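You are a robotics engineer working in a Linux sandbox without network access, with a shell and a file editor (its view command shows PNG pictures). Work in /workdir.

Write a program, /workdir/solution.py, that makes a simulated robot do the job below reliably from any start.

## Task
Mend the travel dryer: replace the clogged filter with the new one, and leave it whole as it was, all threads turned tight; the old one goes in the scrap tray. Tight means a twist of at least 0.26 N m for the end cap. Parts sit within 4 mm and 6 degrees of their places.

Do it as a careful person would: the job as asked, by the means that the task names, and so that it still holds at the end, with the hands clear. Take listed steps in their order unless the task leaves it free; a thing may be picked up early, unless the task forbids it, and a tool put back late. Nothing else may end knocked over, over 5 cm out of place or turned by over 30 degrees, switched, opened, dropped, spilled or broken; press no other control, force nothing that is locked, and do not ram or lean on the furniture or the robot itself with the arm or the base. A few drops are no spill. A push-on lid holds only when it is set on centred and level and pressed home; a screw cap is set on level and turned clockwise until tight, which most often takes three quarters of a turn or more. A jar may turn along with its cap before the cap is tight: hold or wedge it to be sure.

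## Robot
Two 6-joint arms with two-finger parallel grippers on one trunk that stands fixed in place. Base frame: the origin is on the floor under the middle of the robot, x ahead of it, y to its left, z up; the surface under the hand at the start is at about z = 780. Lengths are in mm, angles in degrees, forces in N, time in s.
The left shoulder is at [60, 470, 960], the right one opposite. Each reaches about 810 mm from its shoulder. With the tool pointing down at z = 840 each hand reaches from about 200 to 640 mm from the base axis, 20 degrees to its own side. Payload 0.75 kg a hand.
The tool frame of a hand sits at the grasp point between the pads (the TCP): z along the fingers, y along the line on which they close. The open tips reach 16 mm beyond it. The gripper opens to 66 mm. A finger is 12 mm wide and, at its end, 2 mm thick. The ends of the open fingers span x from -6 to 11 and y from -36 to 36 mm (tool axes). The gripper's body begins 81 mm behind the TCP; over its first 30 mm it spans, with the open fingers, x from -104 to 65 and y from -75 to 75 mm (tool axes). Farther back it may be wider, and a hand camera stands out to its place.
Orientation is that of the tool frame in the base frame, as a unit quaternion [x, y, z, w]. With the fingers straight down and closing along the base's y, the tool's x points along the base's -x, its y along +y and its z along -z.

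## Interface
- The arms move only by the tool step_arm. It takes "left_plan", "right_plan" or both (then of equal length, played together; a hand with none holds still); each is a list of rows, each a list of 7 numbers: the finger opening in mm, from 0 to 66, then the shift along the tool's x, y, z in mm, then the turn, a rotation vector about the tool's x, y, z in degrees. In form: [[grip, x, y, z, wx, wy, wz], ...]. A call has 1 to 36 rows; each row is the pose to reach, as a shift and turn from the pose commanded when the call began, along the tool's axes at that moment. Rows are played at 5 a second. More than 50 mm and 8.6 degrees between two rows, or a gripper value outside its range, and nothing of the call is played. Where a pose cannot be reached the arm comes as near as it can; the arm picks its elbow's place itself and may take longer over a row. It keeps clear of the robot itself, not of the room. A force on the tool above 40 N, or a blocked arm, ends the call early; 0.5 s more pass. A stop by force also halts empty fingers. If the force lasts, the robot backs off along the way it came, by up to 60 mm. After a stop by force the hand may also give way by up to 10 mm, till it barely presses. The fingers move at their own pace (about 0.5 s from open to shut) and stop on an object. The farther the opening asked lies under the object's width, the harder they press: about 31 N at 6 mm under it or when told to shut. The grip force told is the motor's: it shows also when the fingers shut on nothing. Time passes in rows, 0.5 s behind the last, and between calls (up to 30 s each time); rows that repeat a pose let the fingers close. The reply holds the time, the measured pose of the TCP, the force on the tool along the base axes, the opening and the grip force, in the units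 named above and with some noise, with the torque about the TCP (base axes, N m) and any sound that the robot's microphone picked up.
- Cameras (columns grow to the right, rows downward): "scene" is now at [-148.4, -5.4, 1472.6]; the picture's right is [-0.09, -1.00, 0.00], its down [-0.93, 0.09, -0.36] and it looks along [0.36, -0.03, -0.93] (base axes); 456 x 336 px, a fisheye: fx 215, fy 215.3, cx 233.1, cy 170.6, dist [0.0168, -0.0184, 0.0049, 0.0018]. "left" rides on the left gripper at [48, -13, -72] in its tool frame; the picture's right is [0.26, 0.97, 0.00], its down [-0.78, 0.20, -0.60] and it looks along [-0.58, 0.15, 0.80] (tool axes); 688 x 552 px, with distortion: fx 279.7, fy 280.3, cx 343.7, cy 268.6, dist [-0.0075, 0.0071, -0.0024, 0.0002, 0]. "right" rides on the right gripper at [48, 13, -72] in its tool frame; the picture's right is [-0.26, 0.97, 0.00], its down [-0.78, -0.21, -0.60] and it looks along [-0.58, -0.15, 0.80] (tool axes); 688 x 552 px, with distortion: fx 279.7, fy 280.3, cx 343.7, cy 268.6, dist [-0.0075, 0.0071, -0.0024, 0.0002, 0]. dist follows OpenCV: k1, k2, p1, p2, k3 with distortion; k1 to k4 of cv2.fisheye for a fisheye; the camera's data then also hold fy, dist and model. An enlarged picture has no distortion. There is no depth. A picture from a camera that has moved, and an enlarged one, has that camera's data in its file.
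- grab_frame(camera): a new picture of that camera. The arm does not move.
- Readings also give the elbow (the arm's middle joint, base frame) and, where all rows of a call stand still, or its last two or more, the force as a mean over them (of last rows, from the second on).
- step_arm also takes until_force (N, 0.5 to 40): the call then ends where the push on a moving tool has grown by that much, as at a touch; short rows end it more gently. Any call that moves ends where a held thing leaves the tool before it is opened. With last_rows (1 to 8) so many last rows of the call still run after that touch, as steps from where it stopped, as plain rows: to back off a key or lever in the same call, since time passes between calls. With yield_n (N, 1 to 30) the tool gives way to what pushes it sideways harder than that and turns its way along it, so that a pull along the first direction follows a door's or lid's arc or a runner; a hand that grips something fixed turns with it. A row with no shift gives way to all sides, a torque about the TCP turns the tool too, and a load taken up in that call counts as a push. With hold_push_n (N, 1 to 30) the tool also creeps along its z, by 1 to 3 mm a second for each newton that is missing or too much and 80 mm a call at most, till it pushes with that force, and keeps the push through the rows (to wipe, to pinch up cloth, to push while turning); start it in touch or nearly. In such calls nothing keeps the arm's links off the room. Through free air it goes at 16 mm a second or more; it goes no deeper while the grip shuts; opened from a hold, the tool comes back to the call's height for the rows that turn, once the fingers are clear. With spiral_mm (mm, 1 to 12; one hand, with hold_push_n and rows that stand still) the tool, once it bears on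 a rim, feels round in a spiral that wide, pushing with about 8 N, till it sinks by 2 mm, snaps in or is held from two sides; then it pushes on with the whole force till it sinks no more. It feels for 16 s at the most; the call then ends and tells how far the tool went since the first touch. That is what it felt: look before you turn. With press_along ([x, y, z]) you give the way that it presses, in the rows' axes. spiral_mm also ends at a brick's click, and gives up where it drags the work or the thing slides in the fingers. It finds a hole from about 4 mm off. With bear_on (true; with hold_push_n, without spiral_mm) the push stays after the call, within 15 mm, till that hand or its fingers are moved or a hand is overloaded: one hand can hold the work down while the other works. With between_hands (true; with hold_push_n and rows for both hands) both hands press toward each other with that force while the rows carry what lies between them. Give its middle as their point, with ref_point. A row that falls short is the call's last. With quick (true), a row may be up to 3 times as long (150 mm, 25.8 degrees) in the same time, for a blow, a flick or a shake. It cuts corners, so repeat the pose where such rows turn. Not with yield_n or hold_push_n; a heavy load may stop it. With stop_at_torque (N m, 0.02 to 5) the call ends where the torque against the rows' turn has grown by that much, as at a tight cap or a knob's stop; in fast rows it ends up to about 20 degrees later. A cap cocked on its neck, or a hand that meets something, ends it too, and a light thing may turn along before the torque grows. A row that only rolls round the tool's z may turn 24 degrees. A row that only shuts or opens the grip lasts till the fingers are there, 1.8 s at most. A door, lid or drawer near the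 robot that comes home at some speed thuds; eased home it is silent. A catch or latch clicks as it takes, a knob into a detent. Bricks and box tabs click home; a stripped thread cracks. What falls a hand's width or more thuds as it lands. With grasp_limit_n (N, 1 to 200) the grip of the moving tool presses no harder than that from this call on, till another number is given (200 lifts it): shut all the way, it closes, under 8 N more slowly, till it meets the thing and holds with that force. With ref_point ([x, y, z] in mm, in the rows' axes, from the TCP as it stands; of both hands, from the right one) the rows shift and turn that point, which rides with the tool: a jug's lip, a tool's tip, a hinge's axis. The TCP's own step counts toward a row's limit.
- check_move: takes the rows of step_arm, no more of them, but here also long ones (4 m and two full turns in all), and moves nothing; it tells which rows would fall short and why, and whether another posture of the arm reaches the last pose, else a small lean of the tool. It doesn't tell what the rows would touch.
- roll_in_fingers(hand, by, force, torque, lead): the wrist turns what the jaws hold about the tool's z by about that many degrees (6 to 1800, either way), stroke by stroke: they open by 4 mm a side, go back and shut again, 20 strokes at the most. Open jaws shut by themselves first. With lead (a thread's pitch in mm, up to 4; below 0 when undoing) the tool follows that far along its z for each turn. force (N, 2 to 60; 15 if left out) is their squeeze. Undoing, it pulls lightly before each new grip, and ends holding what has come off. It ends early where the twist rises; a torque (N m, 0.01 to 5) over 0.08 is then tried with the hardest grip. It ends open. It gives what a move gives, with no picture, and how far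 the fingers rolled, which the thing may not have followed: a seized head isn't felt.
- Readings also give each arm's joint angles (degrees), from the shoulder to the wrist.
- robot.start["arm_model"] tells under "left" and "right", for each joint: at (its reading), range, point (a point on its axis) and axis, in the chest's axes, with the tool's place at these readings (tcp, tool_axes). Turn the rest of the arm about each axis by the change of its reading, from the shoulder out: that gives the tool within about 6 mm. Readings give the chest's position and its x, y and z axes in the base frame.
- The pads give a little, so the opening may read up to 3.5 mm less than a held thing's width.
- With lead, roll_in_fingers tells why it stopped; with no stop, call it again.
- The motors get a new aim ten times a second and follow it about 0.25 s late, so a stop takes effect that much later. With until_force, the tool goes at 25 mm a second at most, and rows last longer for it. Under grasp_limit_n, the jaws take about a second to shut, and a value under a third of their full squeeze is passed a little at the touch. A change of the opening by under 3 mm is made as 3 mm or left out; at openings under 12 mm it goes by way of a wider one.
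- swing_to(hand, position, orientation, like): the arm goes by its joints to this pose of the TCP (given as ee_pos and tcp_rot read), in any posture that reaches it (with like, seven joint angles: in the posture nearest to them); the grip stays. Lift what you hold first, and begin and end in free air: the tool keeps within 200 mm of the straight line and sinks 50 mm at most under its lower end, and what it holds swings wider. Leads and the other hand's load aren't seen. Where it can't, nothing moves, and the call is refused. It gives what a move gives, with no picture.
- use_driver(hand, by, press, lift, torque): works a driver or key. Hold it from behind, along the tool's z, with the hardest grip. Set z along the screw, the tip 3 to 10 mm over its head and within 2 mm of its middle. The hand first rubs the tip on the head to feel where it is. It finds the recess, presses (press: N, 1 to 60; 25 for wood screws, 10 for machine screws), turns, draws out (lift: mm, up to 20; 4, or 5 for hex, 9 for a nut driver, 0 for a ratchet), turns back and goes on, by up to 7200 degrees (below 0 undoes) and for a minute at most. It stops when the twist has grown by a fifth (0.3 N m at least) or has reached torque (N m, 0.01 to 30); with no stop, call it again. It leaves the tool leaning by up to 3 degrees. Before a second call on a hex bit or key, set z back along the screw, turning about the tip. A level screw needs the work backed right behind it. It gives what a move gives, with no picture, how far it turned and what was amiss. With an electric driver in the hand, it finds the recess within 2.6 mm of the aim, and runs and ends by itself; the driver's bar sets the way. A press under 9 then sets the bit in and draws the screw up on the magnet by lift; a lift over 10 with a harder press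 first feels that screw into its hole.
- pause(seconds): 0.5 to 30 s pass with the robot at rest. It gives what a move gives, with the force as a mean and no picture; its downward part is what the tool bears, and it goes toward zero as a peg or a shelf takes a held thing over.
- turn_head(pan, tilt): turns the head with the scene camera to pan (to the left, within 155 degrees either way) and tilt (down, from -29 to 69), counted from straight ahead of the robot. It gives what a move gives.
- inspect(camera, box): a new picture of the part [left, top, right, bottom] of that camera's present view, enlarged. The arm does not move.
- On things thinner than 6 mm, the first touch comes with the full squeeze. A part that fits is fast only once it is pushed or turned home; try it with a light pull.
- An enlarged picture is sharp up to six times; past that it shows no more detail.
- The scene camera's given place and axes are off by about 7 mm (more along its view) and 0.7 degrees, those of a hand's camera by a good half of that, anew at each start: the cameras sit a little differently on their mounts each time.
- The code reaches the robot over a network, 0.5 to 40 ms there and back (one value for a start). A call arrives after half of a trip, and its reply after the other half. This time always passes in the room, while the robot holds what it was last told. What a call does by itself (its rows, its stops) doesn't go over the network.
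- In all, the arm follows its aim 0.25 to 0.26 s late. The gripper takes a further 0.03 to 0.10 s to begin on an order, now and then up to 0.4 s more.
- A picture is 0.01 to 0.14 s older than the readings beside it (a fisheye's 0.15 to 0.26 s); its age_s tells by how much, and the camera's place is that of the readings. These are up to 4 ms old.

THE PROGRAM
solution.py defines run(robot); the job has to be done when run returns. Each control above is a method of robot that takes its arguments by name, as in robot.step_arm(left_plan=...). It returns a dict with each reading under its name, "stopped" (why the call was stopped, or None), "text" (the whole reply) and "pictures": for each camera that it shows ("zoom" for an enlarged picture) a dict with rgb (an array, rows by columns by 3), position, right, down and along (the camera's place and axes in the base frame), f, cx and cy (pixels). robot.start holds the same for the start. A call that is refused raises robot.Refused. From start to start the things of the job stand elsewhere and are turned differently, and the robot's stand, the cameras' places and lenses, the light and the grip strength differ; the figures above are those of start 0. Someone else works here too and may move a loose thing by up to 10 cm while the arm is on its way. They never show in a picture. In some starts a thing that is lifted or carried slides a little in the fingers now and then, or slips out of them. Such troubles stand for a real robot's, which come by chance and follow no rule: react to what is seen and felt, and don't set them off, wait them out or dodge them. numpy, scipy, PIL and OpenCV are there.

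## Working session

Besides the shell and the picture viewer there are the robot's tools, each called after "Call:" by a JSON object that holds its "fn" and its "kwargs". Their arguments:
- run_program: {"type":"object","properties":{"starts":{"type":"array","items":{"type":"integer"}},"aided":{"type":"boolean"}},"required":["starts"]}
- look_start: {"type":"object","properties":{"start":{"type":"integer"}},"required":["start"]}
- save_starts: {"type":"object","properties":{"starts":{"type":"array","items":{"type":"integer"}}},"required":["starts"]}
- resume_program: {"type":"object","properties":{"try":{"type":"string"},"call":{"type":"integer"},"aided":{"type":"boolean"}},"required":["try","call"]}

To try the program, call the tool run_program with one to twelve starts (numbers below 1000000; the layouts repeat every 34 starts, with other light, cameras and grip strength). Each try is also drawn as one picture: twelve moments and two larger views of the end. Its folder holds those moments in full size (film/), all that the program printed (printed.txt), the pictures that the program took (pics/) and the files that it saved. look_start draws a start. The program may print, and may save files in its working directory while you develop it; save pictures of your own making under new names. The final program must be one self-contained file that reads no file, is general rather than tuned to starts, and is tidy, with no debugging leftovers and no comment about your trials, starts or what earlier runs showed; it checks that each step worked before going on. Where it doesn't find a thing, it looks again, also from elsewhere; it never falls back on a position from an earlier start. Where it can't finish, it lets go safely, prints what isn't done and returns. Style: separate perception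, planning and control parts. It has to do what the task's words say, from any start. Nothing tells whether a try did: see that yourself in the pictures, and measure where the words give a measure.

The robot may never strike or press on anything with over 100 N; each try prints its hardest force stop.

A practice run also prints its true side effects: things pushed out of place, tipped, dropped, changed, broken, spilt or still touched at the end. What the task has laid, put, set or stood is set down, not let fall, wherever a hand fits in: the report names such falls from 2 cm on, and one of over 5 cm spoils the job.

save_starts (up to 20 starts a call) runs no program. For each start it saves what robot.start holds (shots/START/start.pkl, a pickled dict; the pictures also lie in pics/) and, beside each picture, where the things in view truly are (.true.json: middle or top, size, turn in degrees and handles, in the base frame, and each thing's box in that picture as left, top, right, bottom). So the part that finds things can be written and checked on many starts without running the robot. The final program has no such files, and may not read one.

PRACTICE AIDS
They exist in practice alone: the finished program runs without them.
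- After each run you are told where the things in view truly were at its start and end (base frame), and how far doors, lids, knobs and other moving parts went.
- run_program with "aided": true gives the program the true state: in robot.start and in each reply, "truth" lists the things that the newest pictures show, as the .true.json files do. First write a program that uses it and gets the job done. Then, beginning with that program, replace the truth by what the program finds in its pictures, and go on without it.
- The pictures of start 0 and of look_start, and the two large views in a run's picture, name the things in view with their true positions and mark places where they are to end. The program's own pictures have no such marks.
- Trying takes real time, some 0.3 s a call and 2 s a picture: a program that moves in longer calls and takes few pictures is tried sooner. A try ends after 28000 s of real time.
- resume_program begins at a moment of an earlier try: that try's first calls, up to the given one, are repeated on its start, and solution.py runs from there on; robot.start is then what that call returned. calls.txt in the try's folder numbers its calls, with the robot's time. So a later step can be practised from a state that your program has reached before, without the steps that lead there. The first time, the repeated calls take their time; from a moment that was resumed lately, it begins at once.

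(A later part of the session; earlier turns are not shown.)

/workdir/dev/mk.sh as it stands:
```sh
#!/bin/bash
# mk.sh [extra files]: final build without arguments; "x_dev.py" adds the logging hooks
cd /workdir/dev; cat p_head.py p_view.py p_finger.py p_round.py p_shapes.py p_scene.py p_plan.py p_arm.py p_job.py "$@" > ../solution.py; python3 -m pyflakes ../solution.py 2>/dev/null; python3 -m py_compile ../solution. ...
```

```bash
cd /workdir && cat dev/p_arm.py
```

```text
# ======================================================================================================================
# Control
# ======================================================================================================================

OPEN = 66.0
STILL = np.zeros(3), np.zeros(3)


class Trouble(Exception):
    """A step didn't work."""


class Rig:
    """The robot and its latest readings."""

    def __init__(self, robot):
        self.robot, self.readings = robot, robot.start

    def call(self, name, **arguments):
        reply = getattr(self.robot, name)(**arguments)
        if "left_ee_pos" in reply:
            self.readings = reply
        return reply

    def picture(self, camera, middle=None, size=None, frame=None):
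        """A new picture; with middle and size (pixels), that part of the frame enlarged."""
        if middle is None:
            return self.call("grab_frame", camera=camera)["pictures"][camera]
        corner = np.clip(middle - size / 2, 0, frame - size)
        return self.call("inspect", camera=camera, box=[int(v) for v in (*corner, *(corner + size))])["pictures"]["zoom"]


class Arm:
    """One arm with its gripper and camera. Its poses are corrected for the tilt that the readings miss."""

    def __init__(self, rig, side):
        self.rig, self.side = rig, side
        self.opening = OPEN
        self.tilt = np.zeros(3)         # rotation vector, in axes that turn with the arm about its shoulder
        self.camera = None              # the wide view in the tool frame
        self.camera_turn = np.eye(3)
        self.part = self.held = None    # what it holds, and its placed shape in the tool frame

    def reading(self, name):
        return np.array(self.rig.readings[f"{self.side}_{name}"], float)

    def correction(self, tcp):
        return turn(turn(UP * bearing(self.side, tcp)) @ self.tilt)

    @property
    def read_pose(self):
        return self.reading("ee_pos"), Rotation.from_quat(self.reading("tcp_rot")).as_matrix()

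    @property
    def pose(self):
        tcp, axes = self.read_pose
        return tcp, self.correction(tcp) @ axes

    @property
    def width(self):
        return float(self.reading("grip_width"))

    @property
    def swivel(self):
        tcp, axes = self.pose
        return (np.degrees(np.arctan2(-axes[0, 1], axes[1, 1])) - bearing(self.side, tcp) + 180) % 360 - 180

    @property
    def twist(self):
        """The torque against a clockwise turn about the vertical, from the joint that rolls the hand."""
        along = -self.pose[1][:, 2]
        return float(self.reading("moment") @ along / along[2])

    @property
    def carried(self):
        """What it holds, in the base frame."""
        return self.held.moved(*self.pose)

    @property
    def holds(self):
        return abs(self.width - self.part.width) < 4

    @property
    def lean(self):
        """How far the tool leans when the held part is upright."""
        return float(np.degrees(np.arctan2(-self.held.axis[0], -self.held.axis[2])))

    def holding_pose(self, stance, origin, axis):
        """The tool pose, near the stance's, that puts the held part's underside here and its axis this way."""
        axes = stance.axes(origin, axis)
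        axes = turn(swing(axes @ self.held.axis, axis)) @ axes
        return origin - axes @ self.held.origin, axes

    # Moves

    def play(self, steps, **options):
        """Play steps (shift, rotation vector; along the tool's axes). Returns why they were stopped, or None."""
        rows = [[float(v) for v in (self.opening, *shift, *rotation)] for shift, rotation in steps]
        return self.rig.call("step_arm", **{f"{self.side}_plan": rows}, **options)["stopped"]

    def move(self, tcp, axes, stride=30.0, **options):
        """Go straight to a pose. Each call also takes up what the soft joints have left of the last one."""
        while True:
            start, start_axes = self.read_pose
            shift = start_axes.T @ (tcp - start)
            rotation = turn_vector(start_axes.T @ self.correction(tcp).T @ axes)
            count = int(max(np.linalg.norm(shift) / stride, np.linalg.norm(rotation) / 7.5)) + 1
            shares = np.minimum(np.arange(1, min(count + 1, 36) + 1) / count, 1)
            stopped = self.play([(shift * share, rotation * share) for share in shares], **options)
            if stopped or count <= 36:
                return stopped

    def go(self, tcp, axes, stride=30.0):
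        """Move through free air, leaning the tool where the pose is out of reach."""
        correction = self.correction(tcp)
        stopped = self.move(tcp, correction @ leaned_into_reach(self.side, tcp, correction.T @ axes)[1], stride)
        if stopped:
            raise Trouble(f"the {self.side} arm was stopped: {stopped}")

    def rise(self, height):
        tcp, axes = self.pose
        for _ in range(2):
            if self.pose[0][2] < height - 12:
                self.go(np.append(tcp[:2], height), axes)

    def travel(self, tcp, axes):
        """Go up, across and down, so as to arrive from above."""
        start = self.pose[0]
        far = np.linalg.norm((tcp - start)[:2]) > 45
        height = max(tcp[2] + 15, TRAVEL_HEIGHT if far else 0)
        if far:
            self.rise(height)
        if abs(self.swivel) > 55:
            self.spin(self.pose[1][:, 2], self.swivel)
        self.go(np.append(tcp[:2], height), axes)
        self.go(tcp, axes)

    def withdraw(self):
        """Go aside, out of the other arm's way and out of the head's sight of the table."""
        rest = SHOULDERS[self.side] * [0, 0.85, 0] + [290, 0, TABLE + 280]
        if np.linalg.norm(self.pose[0] - rest) > 30:
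            self.travel(rest, Stance(self.side, self.lean if self.part else -10).axes(rest))

    def creep(self, tcp, axes):
        """Go up or down in short steps, steering sideways: the joints' friction then acts steadily.

        Returns whether it got there.
        """
        way = np.sign(tcp[2] - self.pose[0][2])
        unanswered = 0.0
        while unanswered < (25 if way < 0 else 40):
            here, here_axes = self.pose
            left = way * (tcp[2] - here[2])
            if left < 0.8:
                return True
            step = min(left + 0.5, 3.0 if left < 12 else 6.0)
            if self.move(here + np.append(0.6 * (tcp - here)[:2], way * step),
                         turn(0.3 * turn_vector(axes @ here_axes.T)) @ here_axes):
                break
            unanswered += step - way * (self.pose[0][2] - here[2])
        return False

    def touch_down(self, way, force):
        """Go straight down, by this way at most, till something bears this force."""
        tcp, axes = self.pose
        return self.move(tcp - way * UP, axes, 3.0, until_force=force)

    def spin(self, axis, angle, shift=np.zeros(3), pace=20.0, **options):
        """Turn about an axis through the pinch point while that point shifts."""
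        axis, shift = self.pose[1].T @ axis, self.pose[1].T @ shift
        if abs(axis[2]) > np.cos(np.radians(5)):
            axis = np.array([0.0, 0.0, np.sign(axis[2])])
        else:
            pace = min(pace, 8.0)
        count = min(int(abs(angle) / pace) + 1, 35)
        shares = np.minimum(np.arange(1, count + 2) / count, 1)
        return self.play([(PINCH - turn(axis * angle * share) @ PINCH + shift * share, axis * angle * share)
                          for share in shares], **options)

    def grip(self, part, seen, squeeze):
        self.opening = 0.0
        self.play([STILL] * 3, grasp_limit_n=squeeze)
        if abs(self.width - part.width) > 4:
            raise Trouble(f"the fingers missed the {part.name}")
        self.part, self.held = part, seen.relative_to(*self.pose)
        self.held.origin[1] = 0.0

    def open(self, opening=OPEN):
        self.opening, self.part, self.held = opening, None, None
        self.play([STILL] * 2)

    # Sight

    def calibrate(self):
        """Find the camera's true place on the hand from the open fingers. Returns how well they fitted."""
        picture = self.rig.picture(self.side)
        tcp, axes = self.read_pose
        given = picture_axes(picture) @ axes
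        self.camera = View(picture, axes.T @ (picture["position"] - tcp), given)
        quality = calibrate_mount(self.camera, self.width)
        self.camera_turn = given.T @ self.camera.axes
        return quality

    def look(self, point, zoom=2.0):
        """A view from the hand, enlarged about a point."""
        tcp, axes = self.pose
        size = self.camera.size
        picture = (self.rig.picture(self.side) if zoom == 1 else
                   self.rig.picture(self.side, self.camera.project(axes.T @ (point - tcp)), size / zoom, size))
        view = View(picture, tcp + axes @ self.camera.position,
                    picture_axes(picture) @ self.read_pose[1] @ self.camera_turn @ axes.T)
        view.blockers = [Fingers(tcp, axes, self.width)]
        return view

    def learn_tilt(self, upright):
        """Correct the poses by a thing that is known to stand upright. Returns that thing, corrected too."""
        tcp = self.pose[0]
        change = swing(upright.axis, UP)
        self.tilt += turn(UP * -bearing(self.side, tcp)) @ change
        return upright.moved(tcp - turn(change) @ tcp, turn(change))
```

```bash
cd /workdir && cat dev/p_job.py
```

```text
# ======================================================================================================================
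# The job
# ======================================================================================================================

MENDED = [NEW_FILTER, COVER, CAP]
PITCH, THREAD_LENGTH = 2.0, 6.0
TIGHT = 0.40                            # N m as read, for at least 0.26 in truth
FIRM = 40
OVERVIEW = (160, -520), (700, 640)


class Bench:
    """What is known of the things on the table, and the close looks that keep it up to date."""

    def __init__(self):
        self.fitted = [OLD_FILTER, COVER, CAP]      # innermost first
        self.loose = {}                             # placed shapes of the other parts, as far as they are known
        self.lost = {}                              # where missing parts were last seen
        self.dryer = self.handle = None
        self.top = self.dryer_in_top = self.tray_in_top = None

    @property
    def shift(self):
        """From places in the top view to places as the hand that last saw the dryer has them."""
        return (self.dryer.origin - self.dryer_in_top) * [1, 1, 0]

    @property
    def tray(self):
        return self.tray_in_top + self.shift

    @property
    def obstacles(self):
        return dryer_obstacle(self.dryer, self.handle)

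    def place_of(self, part):
        if part in self.fitted:
            return Placed(part.shape, self.dryer.at(part.seat), self.dryer.axis)
        return self.loose[part]

    def parking(self, side, lean, part):
        taken = [place.origin - self.shift for place in self.loose.values()]
        spots = [(merit, spot + self.shift) for merit, spot in parking_spots(self.top, self.dryer_in_top, taken)]
        return plan_parking(side, lean, part, spots, self.obstacles)

    def lose(self, part, point):
        self.loose.pop(part, None)
        self.lost[part] = point

    def see_dryer(self, arm, view, radius, fitted=None):
        """Fit the dryer. A look with a wide radius finds it standing freely, and so also shows the hand's tilt."""
        wide = radius > 15 and arm.part is None
        shape = dryer_shape(self.fitted if fitted is None else fitted)
        fit = locate(view, Placed(shape, self.dryer.origin, UP if wide else self.dryer.axis),
                     radius, min(radius, 15), 4 if wide else 1.5)
        if fit.quality < 0.3:
            raise Trouble("the dryer isn't where it was")
        self.dryer = arm.learn_tilt(fit) if wide else fit

    def see_part(self, arm, part, radius):
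        view = arm.look(self.place_of(part).at(part.height / 2))
        if part in self.fitted:
            self.see_dryer(arm, view, radius)
            if radius > 15:
                return self.place_of(part)
            fit = locate(view, self.place_of(part), *((6, 7, 2) if part is CAP else (3, 4, 1)))
            if fit.quality < 0.3:
                raise Trouble(f"the {part.name} isn't seen on the dryer")
            return fit
        fit = locate(view, self.loose[part], radius, min(radius, 15), 2)
        if fit.quality < 0.42:
            self.lose(part, self.loose[part].origin)
            raise Trouble(f"the {part.name} isn't where it was")
        self.loose[part] = fit
        return fit

    def see_cap(self, arm, cap):
        """The cap on its thread, between the open fingers."""
        view = arm.look(cap.origin)
        cap = locate(view, Placed(CAP.shape, cap.origin, self.dryer.axis), 7, 7, 2)
        if cap.quality < 0.35:
            raise Trouble("the end cap isn't seen on its thread")
        view.blockers.append(cap)
        self.see_dryer(arm, view, 6, self.fitted[:2])
        return cap

    @staticmethod
    def see_held(arm, point=None, zoom=2.0):
        """Find how the held part lies in the fingers. Returns the view."""
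        if not arm.holds:
            raise Trouble(f"the {arm.part.name} has slipped out")
        view = arm.look(arm.carried.at(arm.part.height / 2) if point is None else point, zoom)
        fit = locate(view, arm.carried, 8, 8, 5)
        if fit.quality < 0.35:
            raise Trouble(f"the {arm.part.name} isn't seen in the fingers")
        arm.held = fit.relative_to(*arm.pose)
        view.blockers.append(fit)
        return view

    def held_height(self, arm, radius):
        """Look at the held part and the dryer together. Returns how far its underside is over the body."""
        view = self.see_held(arm, (arm.carried.origin + self.dryer.origin) / 2, 1.7)
        self.see_dryer(arm, view, radius, [part for part in self.fitted if part is not arm.part])
        return (arm.carried.origin - self.dryer.origin) @ self.dryer.axis


class Job:
    """The steps of the job. Each starts and ends with empty hands, so that any of them can be tried again."""

    def __init__(self, robot):
        self.rig = Rig(robot)
        self.arms = {side: Arm(self.rig, side) for side in SHOULDERS}
        self.bench = Bench()
        self.scrapped = self.tight = self.cocked = False

    # Looking over the table

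    def use(self, side):
        """This arm, with the other one out of its way."""
        for other in self.arms.values():
            if other.side != side:
                other.withdraw()
        return self.arms[side]

    def overviews(self):
        """Top views of the table: the head's, then those of the hands from several places."""
        yield self.bench.top
        for side, x, y in (("left", 300, 330), ("right", 300, -330), ("left", 330, 100), ("right", 330, -100),
                           ("left", 230, 230), ("right", 230, -230), ("left", 450, 300), ("right", 450, -300)):
            arm, point = self.use(side), np.array([x, y, TABLE + 290])
            arm.travel(point, Stance(side, -10).axes(point))
            yield TopView([arm.look(point, 1)], *OVERVIEW)

    def look_for(self, name, finder):
        for top in self.overviews():
            found = finder(top)
            if found is not None:
                return top, found
        raise Trouble(f"the {name} isn't found")

    def survey(self):
        bench = self.bench
        for arm in self.arms.values():
            arm.withdraw()
        self.rig.call("turn_head", pan=4, tilt=52)
        wide = View(self.rig.picture("scene"))
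        tiles = [View(self.rig.picture("scene", wide.project([390, y, TABLE + 20]), np.full(2, 120), wide.size))
                 for y in (-280, 60, 400)]
        bench.top = TopView(tiles, *OVERVIEW)
        for arm in self.arms.values():
            if arm.camera is None:
                arm.calibrate()
        bench.tray_in_top = self.look_for("scrap tray", find_tray)[1]
        top, dryer = self.look_for("dryer", lambda top: find_dryer(top, bench.fitted))
        bench.handle = find_handle(top, dryer)
        if bench.dryer is None or level_distance(dryer.origin, bench.dryer_in_top) > 10:
            bench.dryer = dryer
        bench.dryer_in_top = dryer.origin.copy()

    def search(self, part):
        """Find a part whose place isn't known, and make sure of it from near by."""
        bench, tried = self.bench, []
        last = bench.lost.get(part)
        for top in self.overviews():
            candidates = find_parts(top, part)
            if last is not None:
                candidates.sort(key=lambda fit: level_distance(fit.origin, last) > 140)
            for guess in candidates:
                guess.origin += bench.shift
                others = tried + [place.origin for place in bench.loose.values()]
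                stance = plan_carry(guess.at(part.pinch), guess.at(part.pinch), bench.obstacles)
                if stance is None or any(level_distance(guess.origin, other) < 30 for other in others):
                    continue
                arm = self.use(stance.side)
                arm.travel(*stance.vantage(guess.at(part.pinch)))
                fit = locate(arm.look(guess.at(part.height / 2)), guess, 35, 15, 3)
                if fit.quality > 0.5:
                    bench.loose[part] = fit
                    return
                tried.append(guess.origin)
        raise Trouble(f"the {part.name} isn't found")

    def place_of(self, part):
        if part not in self.bench.fitted and part not in self.bench.loose:
            self.search(part)
        return self.bench.place_of(part)

    # Taking and putting

    def reach_round(self, stance, part):
        """Bring the open fingers round a part. Returns the arm, and the part as seen from near by."""
        arm = self.use(stance.side)
        for _ in range(3):
            aimed = self.bench.place_of(part).at(part.pinch)
            arm.travel(*stance.vantage(aimed))
            seen = self.bench.see_part(arm, part, 35)
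            if level_distance(seen.at(part.pinch), aimed) < 15:
                break
        arm.go(*stance.pose(seen.at(part.pinch + 40), seen.axis))
        arm.creep(*stance.pose(seen.at(part.pinch + 24), seen.axis))
        seen = self.bench.see_part(arm, part, 6)
        if not arm.creep(*stance.pose(seen.at(part.pinch), seen.axis)):
            raise Trouble(f"the fingers don't get round the {part.name}")
        return arm, seen

    def lift(self, arm):
        bench, part = self.bench, arm.part
        bench.loose.pop(part, None)
        if part in bench.fitted:
            bench.fitted.remove(part)
        self.draw_off(arm)
        arm.rise(arm.pose[0][2] + 35)
        bench.see_held(arm)

    def draw_off(self, arm):
        """Draw a held part that is round the spigot straight off it."""
        dryer, origin = self.bench.dryer, arm.carried.origin
        way = THREAD_TOP + 6 - (origin - dryer.origin) @ dryer.axis
        if level_distance(origin, dryer.origin) < 40 and 0 < way < 50:
            tcp, axes = arm.pose
            if not arm.creep(tcp + way * dryer.axis, axes):
                raise Trouble(f"the {arm.part.name} doesn't come off")

    def take(self, part, stance):
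        arm, seen = self.reach_round(stance, part)
        arm.grip(part, seen, part.squeeze)
        self.lift(arm)
        return arm

    def carry_stance(self, part, target):
        stance = plan_carry(self.place_of(part).at(part.pinch), target + part.pinch * UP, self.bench.obstacles)
        if stance is None:
            raise Trouble(f"no hand can carry the {part.name} there")
        return stance

    def set_down(self, arm, spot, in_tray=False):
        bench, part = self.bench, arm.part
        rating = rated_stance(arm.side, arm.lean, spot + part.pinch * UP, bench.obstacles)
        if rating is None:
            raise Trouble(f"the {part.name} can't be set down there")
        arm.travel(*arm.holding_pose(rating[1], spot + 40 * UP, UP))
        view = bench.see_held(arm)
        if in_tray and not lies_in_tray(view, spot):
            raise Trouble("the scrap tray isn't where it was")
        arm.go(*arm.holding_pose(rating[1], spot + 20 * UP, UP), 8)
        if not arm.touch_down(50, 4) or not arm.holds or arm.carried.origin[2] > spot[2] + 12:
            raise Trouble(f"the {part.name} doesn't come to stand")
        bench.loose[part] = arm.carried
        arm.open(min(part.width + 14, OPEN))
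        arm.rise(arm.pose[0][2] + 50)
        arm.open()
        bench.see_part(arm, part, 10)

    def park(self, arm):
        spot = self.bench.parking(arm.side, arm.lean, arm.part)
        if spot is None:
            raise Trouble(f"there is no room for the {arm.part.name}")
        self.set_down(arm, spot)

    def put_on(self, arm):
        """Bring the held part over the spigot and down till it bears. Returns its height over the body."""
        bench, stance = self.bench, Stance(arm.side, arm.lean)

        def pose(height):
            return arm.holding_pose(stance, bench.dryer.at(height), bench.dryer.axis)

        arm.travel(*pose(THREAD_TOP + 50))
        bench.held_height(arm, 35)
        arm.go(*pose(THREAD_TOP + 32))
        arm.creep(*pose(THREAD_TOP + 16))
        bench.held_height(arm, 6)
        arm.creep(*pose(THREAD_TOP + 1))
        if arm.part is not CAP:
            arm.creep(*pose(arm.part.seat + 3))
        arm.touch_down(25, 4)
        return bench.held_height(arm, 6)

    # The cover and the filters

    def take_off_cover(self):
        point = self.bench.place_of(COVER).at(COVER.pinch)
        for lean in (20, 30, 10, 40):
            for side in nearest_first(point):
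                if (rated_stance(side, lean, point, self.bench.obstacles)
                        and self.bench.parking(side, lean, COVER) is not None):
                    return self.park(self.take(COVER, Stance(side, lean)))
        raise Trouble("there is no room for the mesh cover")

    def scrap_filter(self):
        arm = self.take(OLD_FILTER, self.carry_stance(OLD_FILTER, self.bench.tray))
        self.set_down(arm, self.bench.tray, in_tray=True)
        self.scrapped = True

    def fit(self, part):
        arm = self.take(part, self.carry_stance(part, self.bench.dryer.at(part.seat)))
        if self.put_on(arm) > part.seat + 3.5:
            raise Trouble(f"the {part.name} doesn't go home")
        self.bench.fitted.append(part)
        arm.open()
        arm.rise(arm.pose[0][2] + 50)
        self.bench.see_part(arm, part, 6)

    # The cap

    def strokes(self, suits=lambda stance: True):
        tilts = {side: arm.correction(self.bench.dryer.origin) for side, arm in self.arms.items()}
        for stance, sweep in plan_strokes(self.bench.dryer.at(CAP.seat + CAP.pinch), tilts):
            if suits(stance):
                return stance, sweep
        raise Trouble("no hand can turn the end cap")

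    def grip_anew(self, arm, stance, cap, squeeze):
        """Swing the open fingers round the cap to this stance, centre them and grip. Returns the cap as seen."""
        arm.spin(self.bench.dryer.axis, stance.swivel - arm.swivel)
        cap = self.bench.see_cap(arm, cap)
        axis = self.bench.dryer.axis
        goal, axes = stance.pose(cap.at(CAP.pinch), axis)
        for _ in range(3):
            error = goal - arm.pose[0]
            centred = np.linalg.norm(error[:2]) < 2.5 and error[2] < 5
            if centred and error[2] > -2.5:
                break
            if stance.lean and abs(stance.swivel) > 20:
                # Arriving by the same swing each time leaves the joints' friction as it was.
                arm.spin(axis, -0.5 * stance.swivel, error)
                arm.spin(axis, 0.5 * stance.swivel)
                continue
            if not centred:
                arm.go(goal + 25 * UP, axes)
            arm.creep(goal, axes)
        arm.grip(CAP, cap, squeeze)
        return cap

    def comes_off(self, arm):
        """Lift the cap a little. Where the dryer comes along, set it back."""
        standing = self.bench.dryer
        tcp, axes = arm.pose
        arm.creep(tcp + 6 * standing.axis, axes)
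        if self.bench.held_height(arm, 12) > CAP.seat + THREAD_LENGTH + 3:
            return True
        arm.touch_down(40, 3)
        self.bench.dryer = standing
        return False

    def unscrew(self):
        bench = self.bench
        stance, sweep = self.strokes(lambda stance: bench.parking(stance.side, stance.lean, CAP) is not None)
        arm, cap = self.reach_round(stance, CAP)
        advance = PITCH * sweep / 180
        loosened = (cap.origin - bench.dryer.origin) @ bench.dryer.axis - CAP.seat
        seated = None
        for _ in range(2200 // (2 * sweep)):
            cap = self.grip_anew(arm, Stance(stance.side, stance.lean, -sweep), cap, FIRM)
            if seated is None:
                seated = cap.origin[2] - (loosened if loosened > 2 else 0)
                arm.spin(bench.dryer.axis, 25, pace=5)
            stopped = arm.spin(bench.dryer.axis, sweep - arm.swivel, advance * bench.dryer.axis, 9, stop_at_torque=0.2)
            if (stopped or cap.origin[2] + advance > seated + THREAD_LENGTH) and self.comes_off(arm):
                self.cocked = False
                self.lift(arm)
                return self.park(arm)
            arm.open()
        raise Trouble("the end cap doesn't come off")

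    def screw_on(self):
        bench = self.bench
        if CAP in bench.fitted:
            stance, sweep = self.strokes()
            arm, cap = self.reach_round(stance, CAP)
            arm.grip(CAP, cap, CAP.squeeze)
        else:
            point = self.place_of(CAP).at(CAP.pinch)
            stance, sweep = self.strokes(lambda stance: rated_stance(stance.side, stance.lean, point, bench.obstacles))
            arm = self.take(CAP, rated_stance(stance.side, stance.lean, point, bench.obstacles)[1])
            if self.put_on(arm) > CAP.seat + THREAD_LENGTH + 3.5:
                raise Trouble("the end cap doesn't sit on its thread")
            bench.fitted.append(CAP)
        for _ in range(2200 // (2 * sweep)):
            angle = -sweep - arm.swivel
            stopped = arm.spin(bench.dryer.axis, angle, PITCH * angle / 360 * bench.dryer.axis, 9, stop_at_torque=0.15)
            cap = arm.carried
            arm.open()
            cap = self.grip_anew(arm, Stance(stance.side, stance.lean, 10 if stopped else sweep), cap,
                                 FIRM if stopped else CAP.squeeze)
            if stopped and self.tighten(arm, cap):
                arm.open()
                bench.see_cap(arm, cap)
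                self.tight = True
                return
        raise Trouble("the end cap doesn't get tight")

    def tighten(self, arm, cap):
        """Turn the gripped cap on in small steps. Returns whether it got tight."""
        dryer = self.bench.dryer
        high = (cap.origin - dryer.origin) @ dryer.axis > CAP.seat + 3
        for _ in range(20):
            arm.spin(dryer.axis, -1.5)
            if high and arm.twist > TIGHT / 2:
                self.cocked = True
                raise Trouble("the end cap binds before it is down")
            if arm.twist > TIGHT:
                return True
        return False

    # The whole

    def next_step(self):
        """Do the next thing that is missing."""
        fitted = self.bench.fitted
        holding = [arm for arm in self.arms.values() if arm.part]
        if holding:
            self.park(holding[0])
        elif CAP in fitted and (self.cocked or not self.scrapped):
            self.unscrew()
        elif COVER in fitted and not self.scrapped:
            self.take_off_cover()
        elif not self.scrapped:
            self.scrap_filter()
        elif len(fitted) < 2:
            self.fit(MENDED[len(fitted)])
        else:
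            self.screw_on()

    def get_clear(self):
        """After a trouble: let go of what is on the dryer or has slipped out, and keep the rest."""
        for arm in self.arms.values():
            if arm.part and arm.part not in self.bench.fitted:
                if arm.holds:
                    self.draw_off(arm)
                    continue
                self.bench.lose(arm.part, arm.pose[0])
            if arm.opening < OPEN:
                arm.open()

    def do(self):
        troubles, surveyed = 0, False
        while not self.tight and troubles < 4:
            try:
                if not surveyed:
                    self.get_clear()
                    self.survey()
                    if NEW_FILTER not in self.bench.lost and NEW_FILTER not in self.bench.loose and not self.scrapped:
                        for fit in find_parts(self.bench.top, NEW_FILTER)[:1]:
                            self.bench.loose[NEW_FILTER] = fit
                    surveyed = True
                self.next_step()
            except Trouble as trouble:
                print(f"Trouble: {trouble}.")
                troubles, surveyed = troubles + 1, False
        for arm in self.arms.values():
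            arm.withdraw()


def run(robot):
    Job(robot).do()
```

```bash
cd /workdir && dev/mk.sh x_dev.py && cat dev/sh.sh dev/ov.py
```

```text
#!/bin/bash
# sh.sh RUN [from,to] [width]: compact dev.txt
sed -n "${2:-1,\$}p" /workdir/runs/$1/dev.txt | grep -v '^ *[0-9]* *[<>] \(reach\|lift\|take\|strokes\)\|tilt \[[^]]*\]$\|^ *File\|^ *[~^]*$' | sed 's/ M \[[^,]*,[^,]*,/ Mz/; s/  */ /g; s/; the commanded pose.*//; s/the force on the tool changed by as much as was asked/touch/' | cut -c1-${3:-170}
"""ov.py RUNDIR scale cols idx... : overlays of logged fits -> /tmp/v.png"""
exec(open('/workdir/dev/tl.py').read())
def undump(d): return Placed(Shape(d['rims'],d['walls'],d['solids']),d['origin'],d['axis'],d['q'])
def logview(e):
    return View(e['pic'],*e['view']) if 'view' in e else View(e['pic'])
def blockers(f): return [undump(b) if isinstance(b,dict) else Fingers(*b) for b in f['blockers']]
def draw(e,s,txt=''):
    v=logview(e);im=overlay(v,[],s=s,txt=txt+' '+' '.join('%s %.2f'%(f['who'][4:],f['fit']['q']) for f in e['fits']))
    for f in e['fits']:
        v.blockers=blockers(f);P,u,n,c=undump(f['fit']).edges(v)
        if not len(P): continue
        o,ct=find_edges(v,u,n,c,2)
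        for x,oo,cc in zip(u,o,ct): cv2.circle(im,tuple(np.round(((x+.5)*s-.5)*16).astype(int)),12,(0,255,0) if abs(oo)<1 and cc>.04 else (255,0,255),-1,cv2.LINE_AA,4)
    return im
def load(r): return pickle.load(open(glob.glob(f'/workdir/runs/{r}/log.pkl')[0],'rb'))
if __name__=='__main__' and len(sys.argv)>3:
    ims=[];L=load(sys.argv[1])
    for a in sys.argv[4:]:
        if ':' in a: r,a=a.split(':');L=load(r)
        ims.append(draw(L[int(a)],float(sys.argv[2]),a))
    mont(ims,int(sys.argv[3]))
```

Call:
{"fn": "run_program", "kwargs": {"starts": [0,2,4], "aided": true}}

```text
start 0: the program ran to its end; ended at 563 s after 416 calls; force stops 0; side effects: none; picture: runs/025_start0/film.png
truly, at the start (base frame, mm): dryer stand middle [355.0, -51.0, 838.0], turned -71.0 degrees; cordless travel dryer middle [362.0, -71.0, 872.0], turned -71.0 degrees; new filter middle [347.0, 134.0, 799.0], turned -103.0 degrees; mesh cover middle [341.0, -14.0, 932.0], turned -71.0 degrees; end cap middle [341.0, -14.0, 952.0], turned -71.0 degrees; scrap tray top [322.0, -291.0, 784.0], turned -104.0 degrees; filter board middle [347.0, 134.0, 784.0], turned -103.0 degrees; scrap tray middle [322.0, -291.0, 793.0], turned -104.0 degrees; dryer leaflet middle [605.0, -74.0, 913.0], turned -77.0 degrees
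truly, at the end (base frame, mm): dryer stand middle [355.0, -51.0, 838.0], turned -70.0 degrees; cordless travel dryer middle [361.0, -71.0, 872.0], turned -71.0 degrees; new filter middle [341.0, -13.0, 931.0], turned 41.0 degrees; mesh cover middle [340.0, -13.0, 932.0], turned 41.0 degrees; end cap middle [215.0, -129.0, 788.0], turned -154.0 degrees; clogged filter middle [320.0, -292.0, 795.0], turned -97.0 degrees; scrap tray top [322.0, -291.0, 784.0], turned -104.0 degrees; scrap tray middle [322.0, -291.0, 793.0], turned -104.0 degrees; filter board middle [347.0, 134.0, 784.0], turned -103.0 degrees; hairbrush middle [563.0, 386.0, 796.0], turned 9.0 degrees; hair clump middle [635.0, 398.0, 816.0]; tail comb middle [245.0, -670.0, 759.0], turned -82.0 degrees; hairbrush middle [574.0, 240.0, 796.0], turned 1.0 degrees
Trouble: the mesh cover isn't where it was.
Trouble: the end cap isn't seen on its thread.
Trouble: the end cap doesn't get tight.
Trouble: the dryer isn't where it was.

start 2: the program ran to its end; ended at 423 s after 333 calls; force stops 0; side effects: none; picture: runs/025_start2/film.png
truly, at the start (base frame, mm): dryer stand middle [321.0, 34.0, 838.0], turned -83.0 degrees; cordless travel dryer middle [323.0, 14.0, 872.0], turned -83.0 degrees; new filter middle [316.0, 223.0, 799.0], turned -76.0 degrees; mesh cover middle [316.0, 73.0, 932.0], turned -83.0 degrees; end cap middle [316.0, 73.0, 952.0], turned -83.0 degrees; scrap tray top [319.0, -218.0, 784.0], turned -89.0 degrees; scrap tray middle [319.0, -218.0, 793.0], turned -89.0 degrees; filter board middle [316.0, 223.0, 784.0], turned -76.0 degrees
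truly, at the end (base frame, mm): dryer stand middle [321.0, 34.0, 838.0], turned -83.0 degrees; cordless travel dryer middle [323.0, 14.0, 872.0], turned -83.0 degrees; new filter middle [315.0, 74.0, 931.0], turned -90.0 degrees; mesh cover middle [315.0, 72.0, 932.0], turned -85.0 degrees; end cap middle [315.0, 74.0, 952.0], turned -85.0 degrees; clogged filter middle [313.0, -217.0, 795.0], turned -102.0 degrees; scrap tray top [319.0, -218.0, 784.0], turned -89.0 degrees; filter board middle [316.0, 223.0, 784.0], turned -76.0 degrees; scrap tray middle [319.0, -218.0, 793.0], turned -89.0 degrees; tail comb middle [245.0, -570.0, 759.0], turned -82.0 degrees; hairbrush middle [563.0, 486.0, 796.0], turned 9.0 degrees; hairbrush middle [574.0, 340.0, 796.0], turned 1.0 degrees; hair clump middle [635.0, 498.0, 816.0]; hair clump middle [646.0, 342.0, 814.0]

start 4: the program ran to its end; ended at 513 s after 371 calls; force stops 0; side effects: none; picture: runs/025_start4/film.png
truly, at the start (base frame, mm): dryer stand middle [379.0, -30.0, 838.0], turned -82.0 degrees; cordless travel dryer middle [382.0, -50.0, 872.0], turned -82.0 degrees; new filter middle [369.0, 134.0, 799.0], turned -86.0 degrees; mesh cover middle [374.0, 10.0, 932.0], turned -82.0 degrees; end cap middle [374.0, 10.0, 952.0], turned -82.0 degrees; scrap tray top [387.0, -311.0, 784.0], turned -93.0 degrees; filter board middle [369.0, 134.0, 784.0], turned -86.0 degrees; scrap tray middle [387.0, -311.0, 793.0], turned -93.0 degrees; dryer leaflet middle [674.0, -112.0, 913.0], turned -93.0 degrees
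truly, at the end (base frame, mm): dryer stand middle [379.0, -30.0, 838.0], turned -82.0 degrees; cordless travel dryer middle [382.0, -50.0, 872.0], turned -83.0 degrees; mesh cover middle [374.0, 10.0, 932.0], turned -71.0 degrees; end cap middle [374.0, 10.0, 952.0], turned -31.0 degrees; clogged filter middle [388.0, -315.0, 795.0], turned -118.0 degrees; scrap tray top [387.0, -311.0, 784.0], turned -93.0 degrees; scrap tray middle [387.0, -311.0, 793.0], turned -93.0 degrees; filter board middle [369.0, 134.0, 784.0], turned -86.0 degrees; tail comb middle [295.0, -670.0, 759.0], turned -82.0 degrees; hairbrush middle [613.0, 386.0, 796.0], turned 9.0 degrees
truly, parts that move: sideboard top drawer slides from 0 (shut) to 400 (open) mm: 0 at the start, 0 to 0 on the way, 0 at the end; sideboard right door turns from 0 (shut) to 88 (open) degrees: 0 at the start, 0 to 0 on the way, 0 at the end
```

```bash
cd /workdir; wc -l runs/025_start0/dev.txt; grep -n "RAISED\|> screw_on\|> survey\|> search" runs/025_start0/dev.txt | cut -c1-220
```

```text
247 runs/025_start0/dev.txt
3:  0  > survey
120:197   RAISED fit Trouble("the mesh cover isn't where it was") cap[261,-182,788]/-47/0 cov[469,-224,792]/-105/0 old[320,-292,795]/-97/0 new[341,-15,931]/-132/0 dry[362,-71,872]/-70/0
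122:197  > survey
125:206   > search mesh cover
152:257  > screw_on
179:293   RAISED screw_on Trouble("the end cap isn't seen on its thread") cap[215,-129,788]/-154/0 cov[341,-16,932]/-122/0 old[320,-292,795]/-97/0 new[341,-15,931]/-132/0 dry[362,-71,872]/-70/0
181:293  > survey
184:302  > screw_on
235:394   RAISED screw_on Trouble("the end cap doesn't get tight") cap[215,-129,788]/-154/0 cov[340,-13,933]/41/1 old[320,-292,795]/-97/0 new[341,-13,931]/41/0 dry[361,-71,872]/-71/0
237:395  > survey
240:405  > screw_on
247:413   RAISED screw_on Trouble("the dryer isn't where it was") cap[215,-129,788]/-154/0 cov[340,-13,932]/41/0 old[320,-292,795]/-97/0 new[341,-13,931]/41/0 dry[361,-71,872]/-71/0
```

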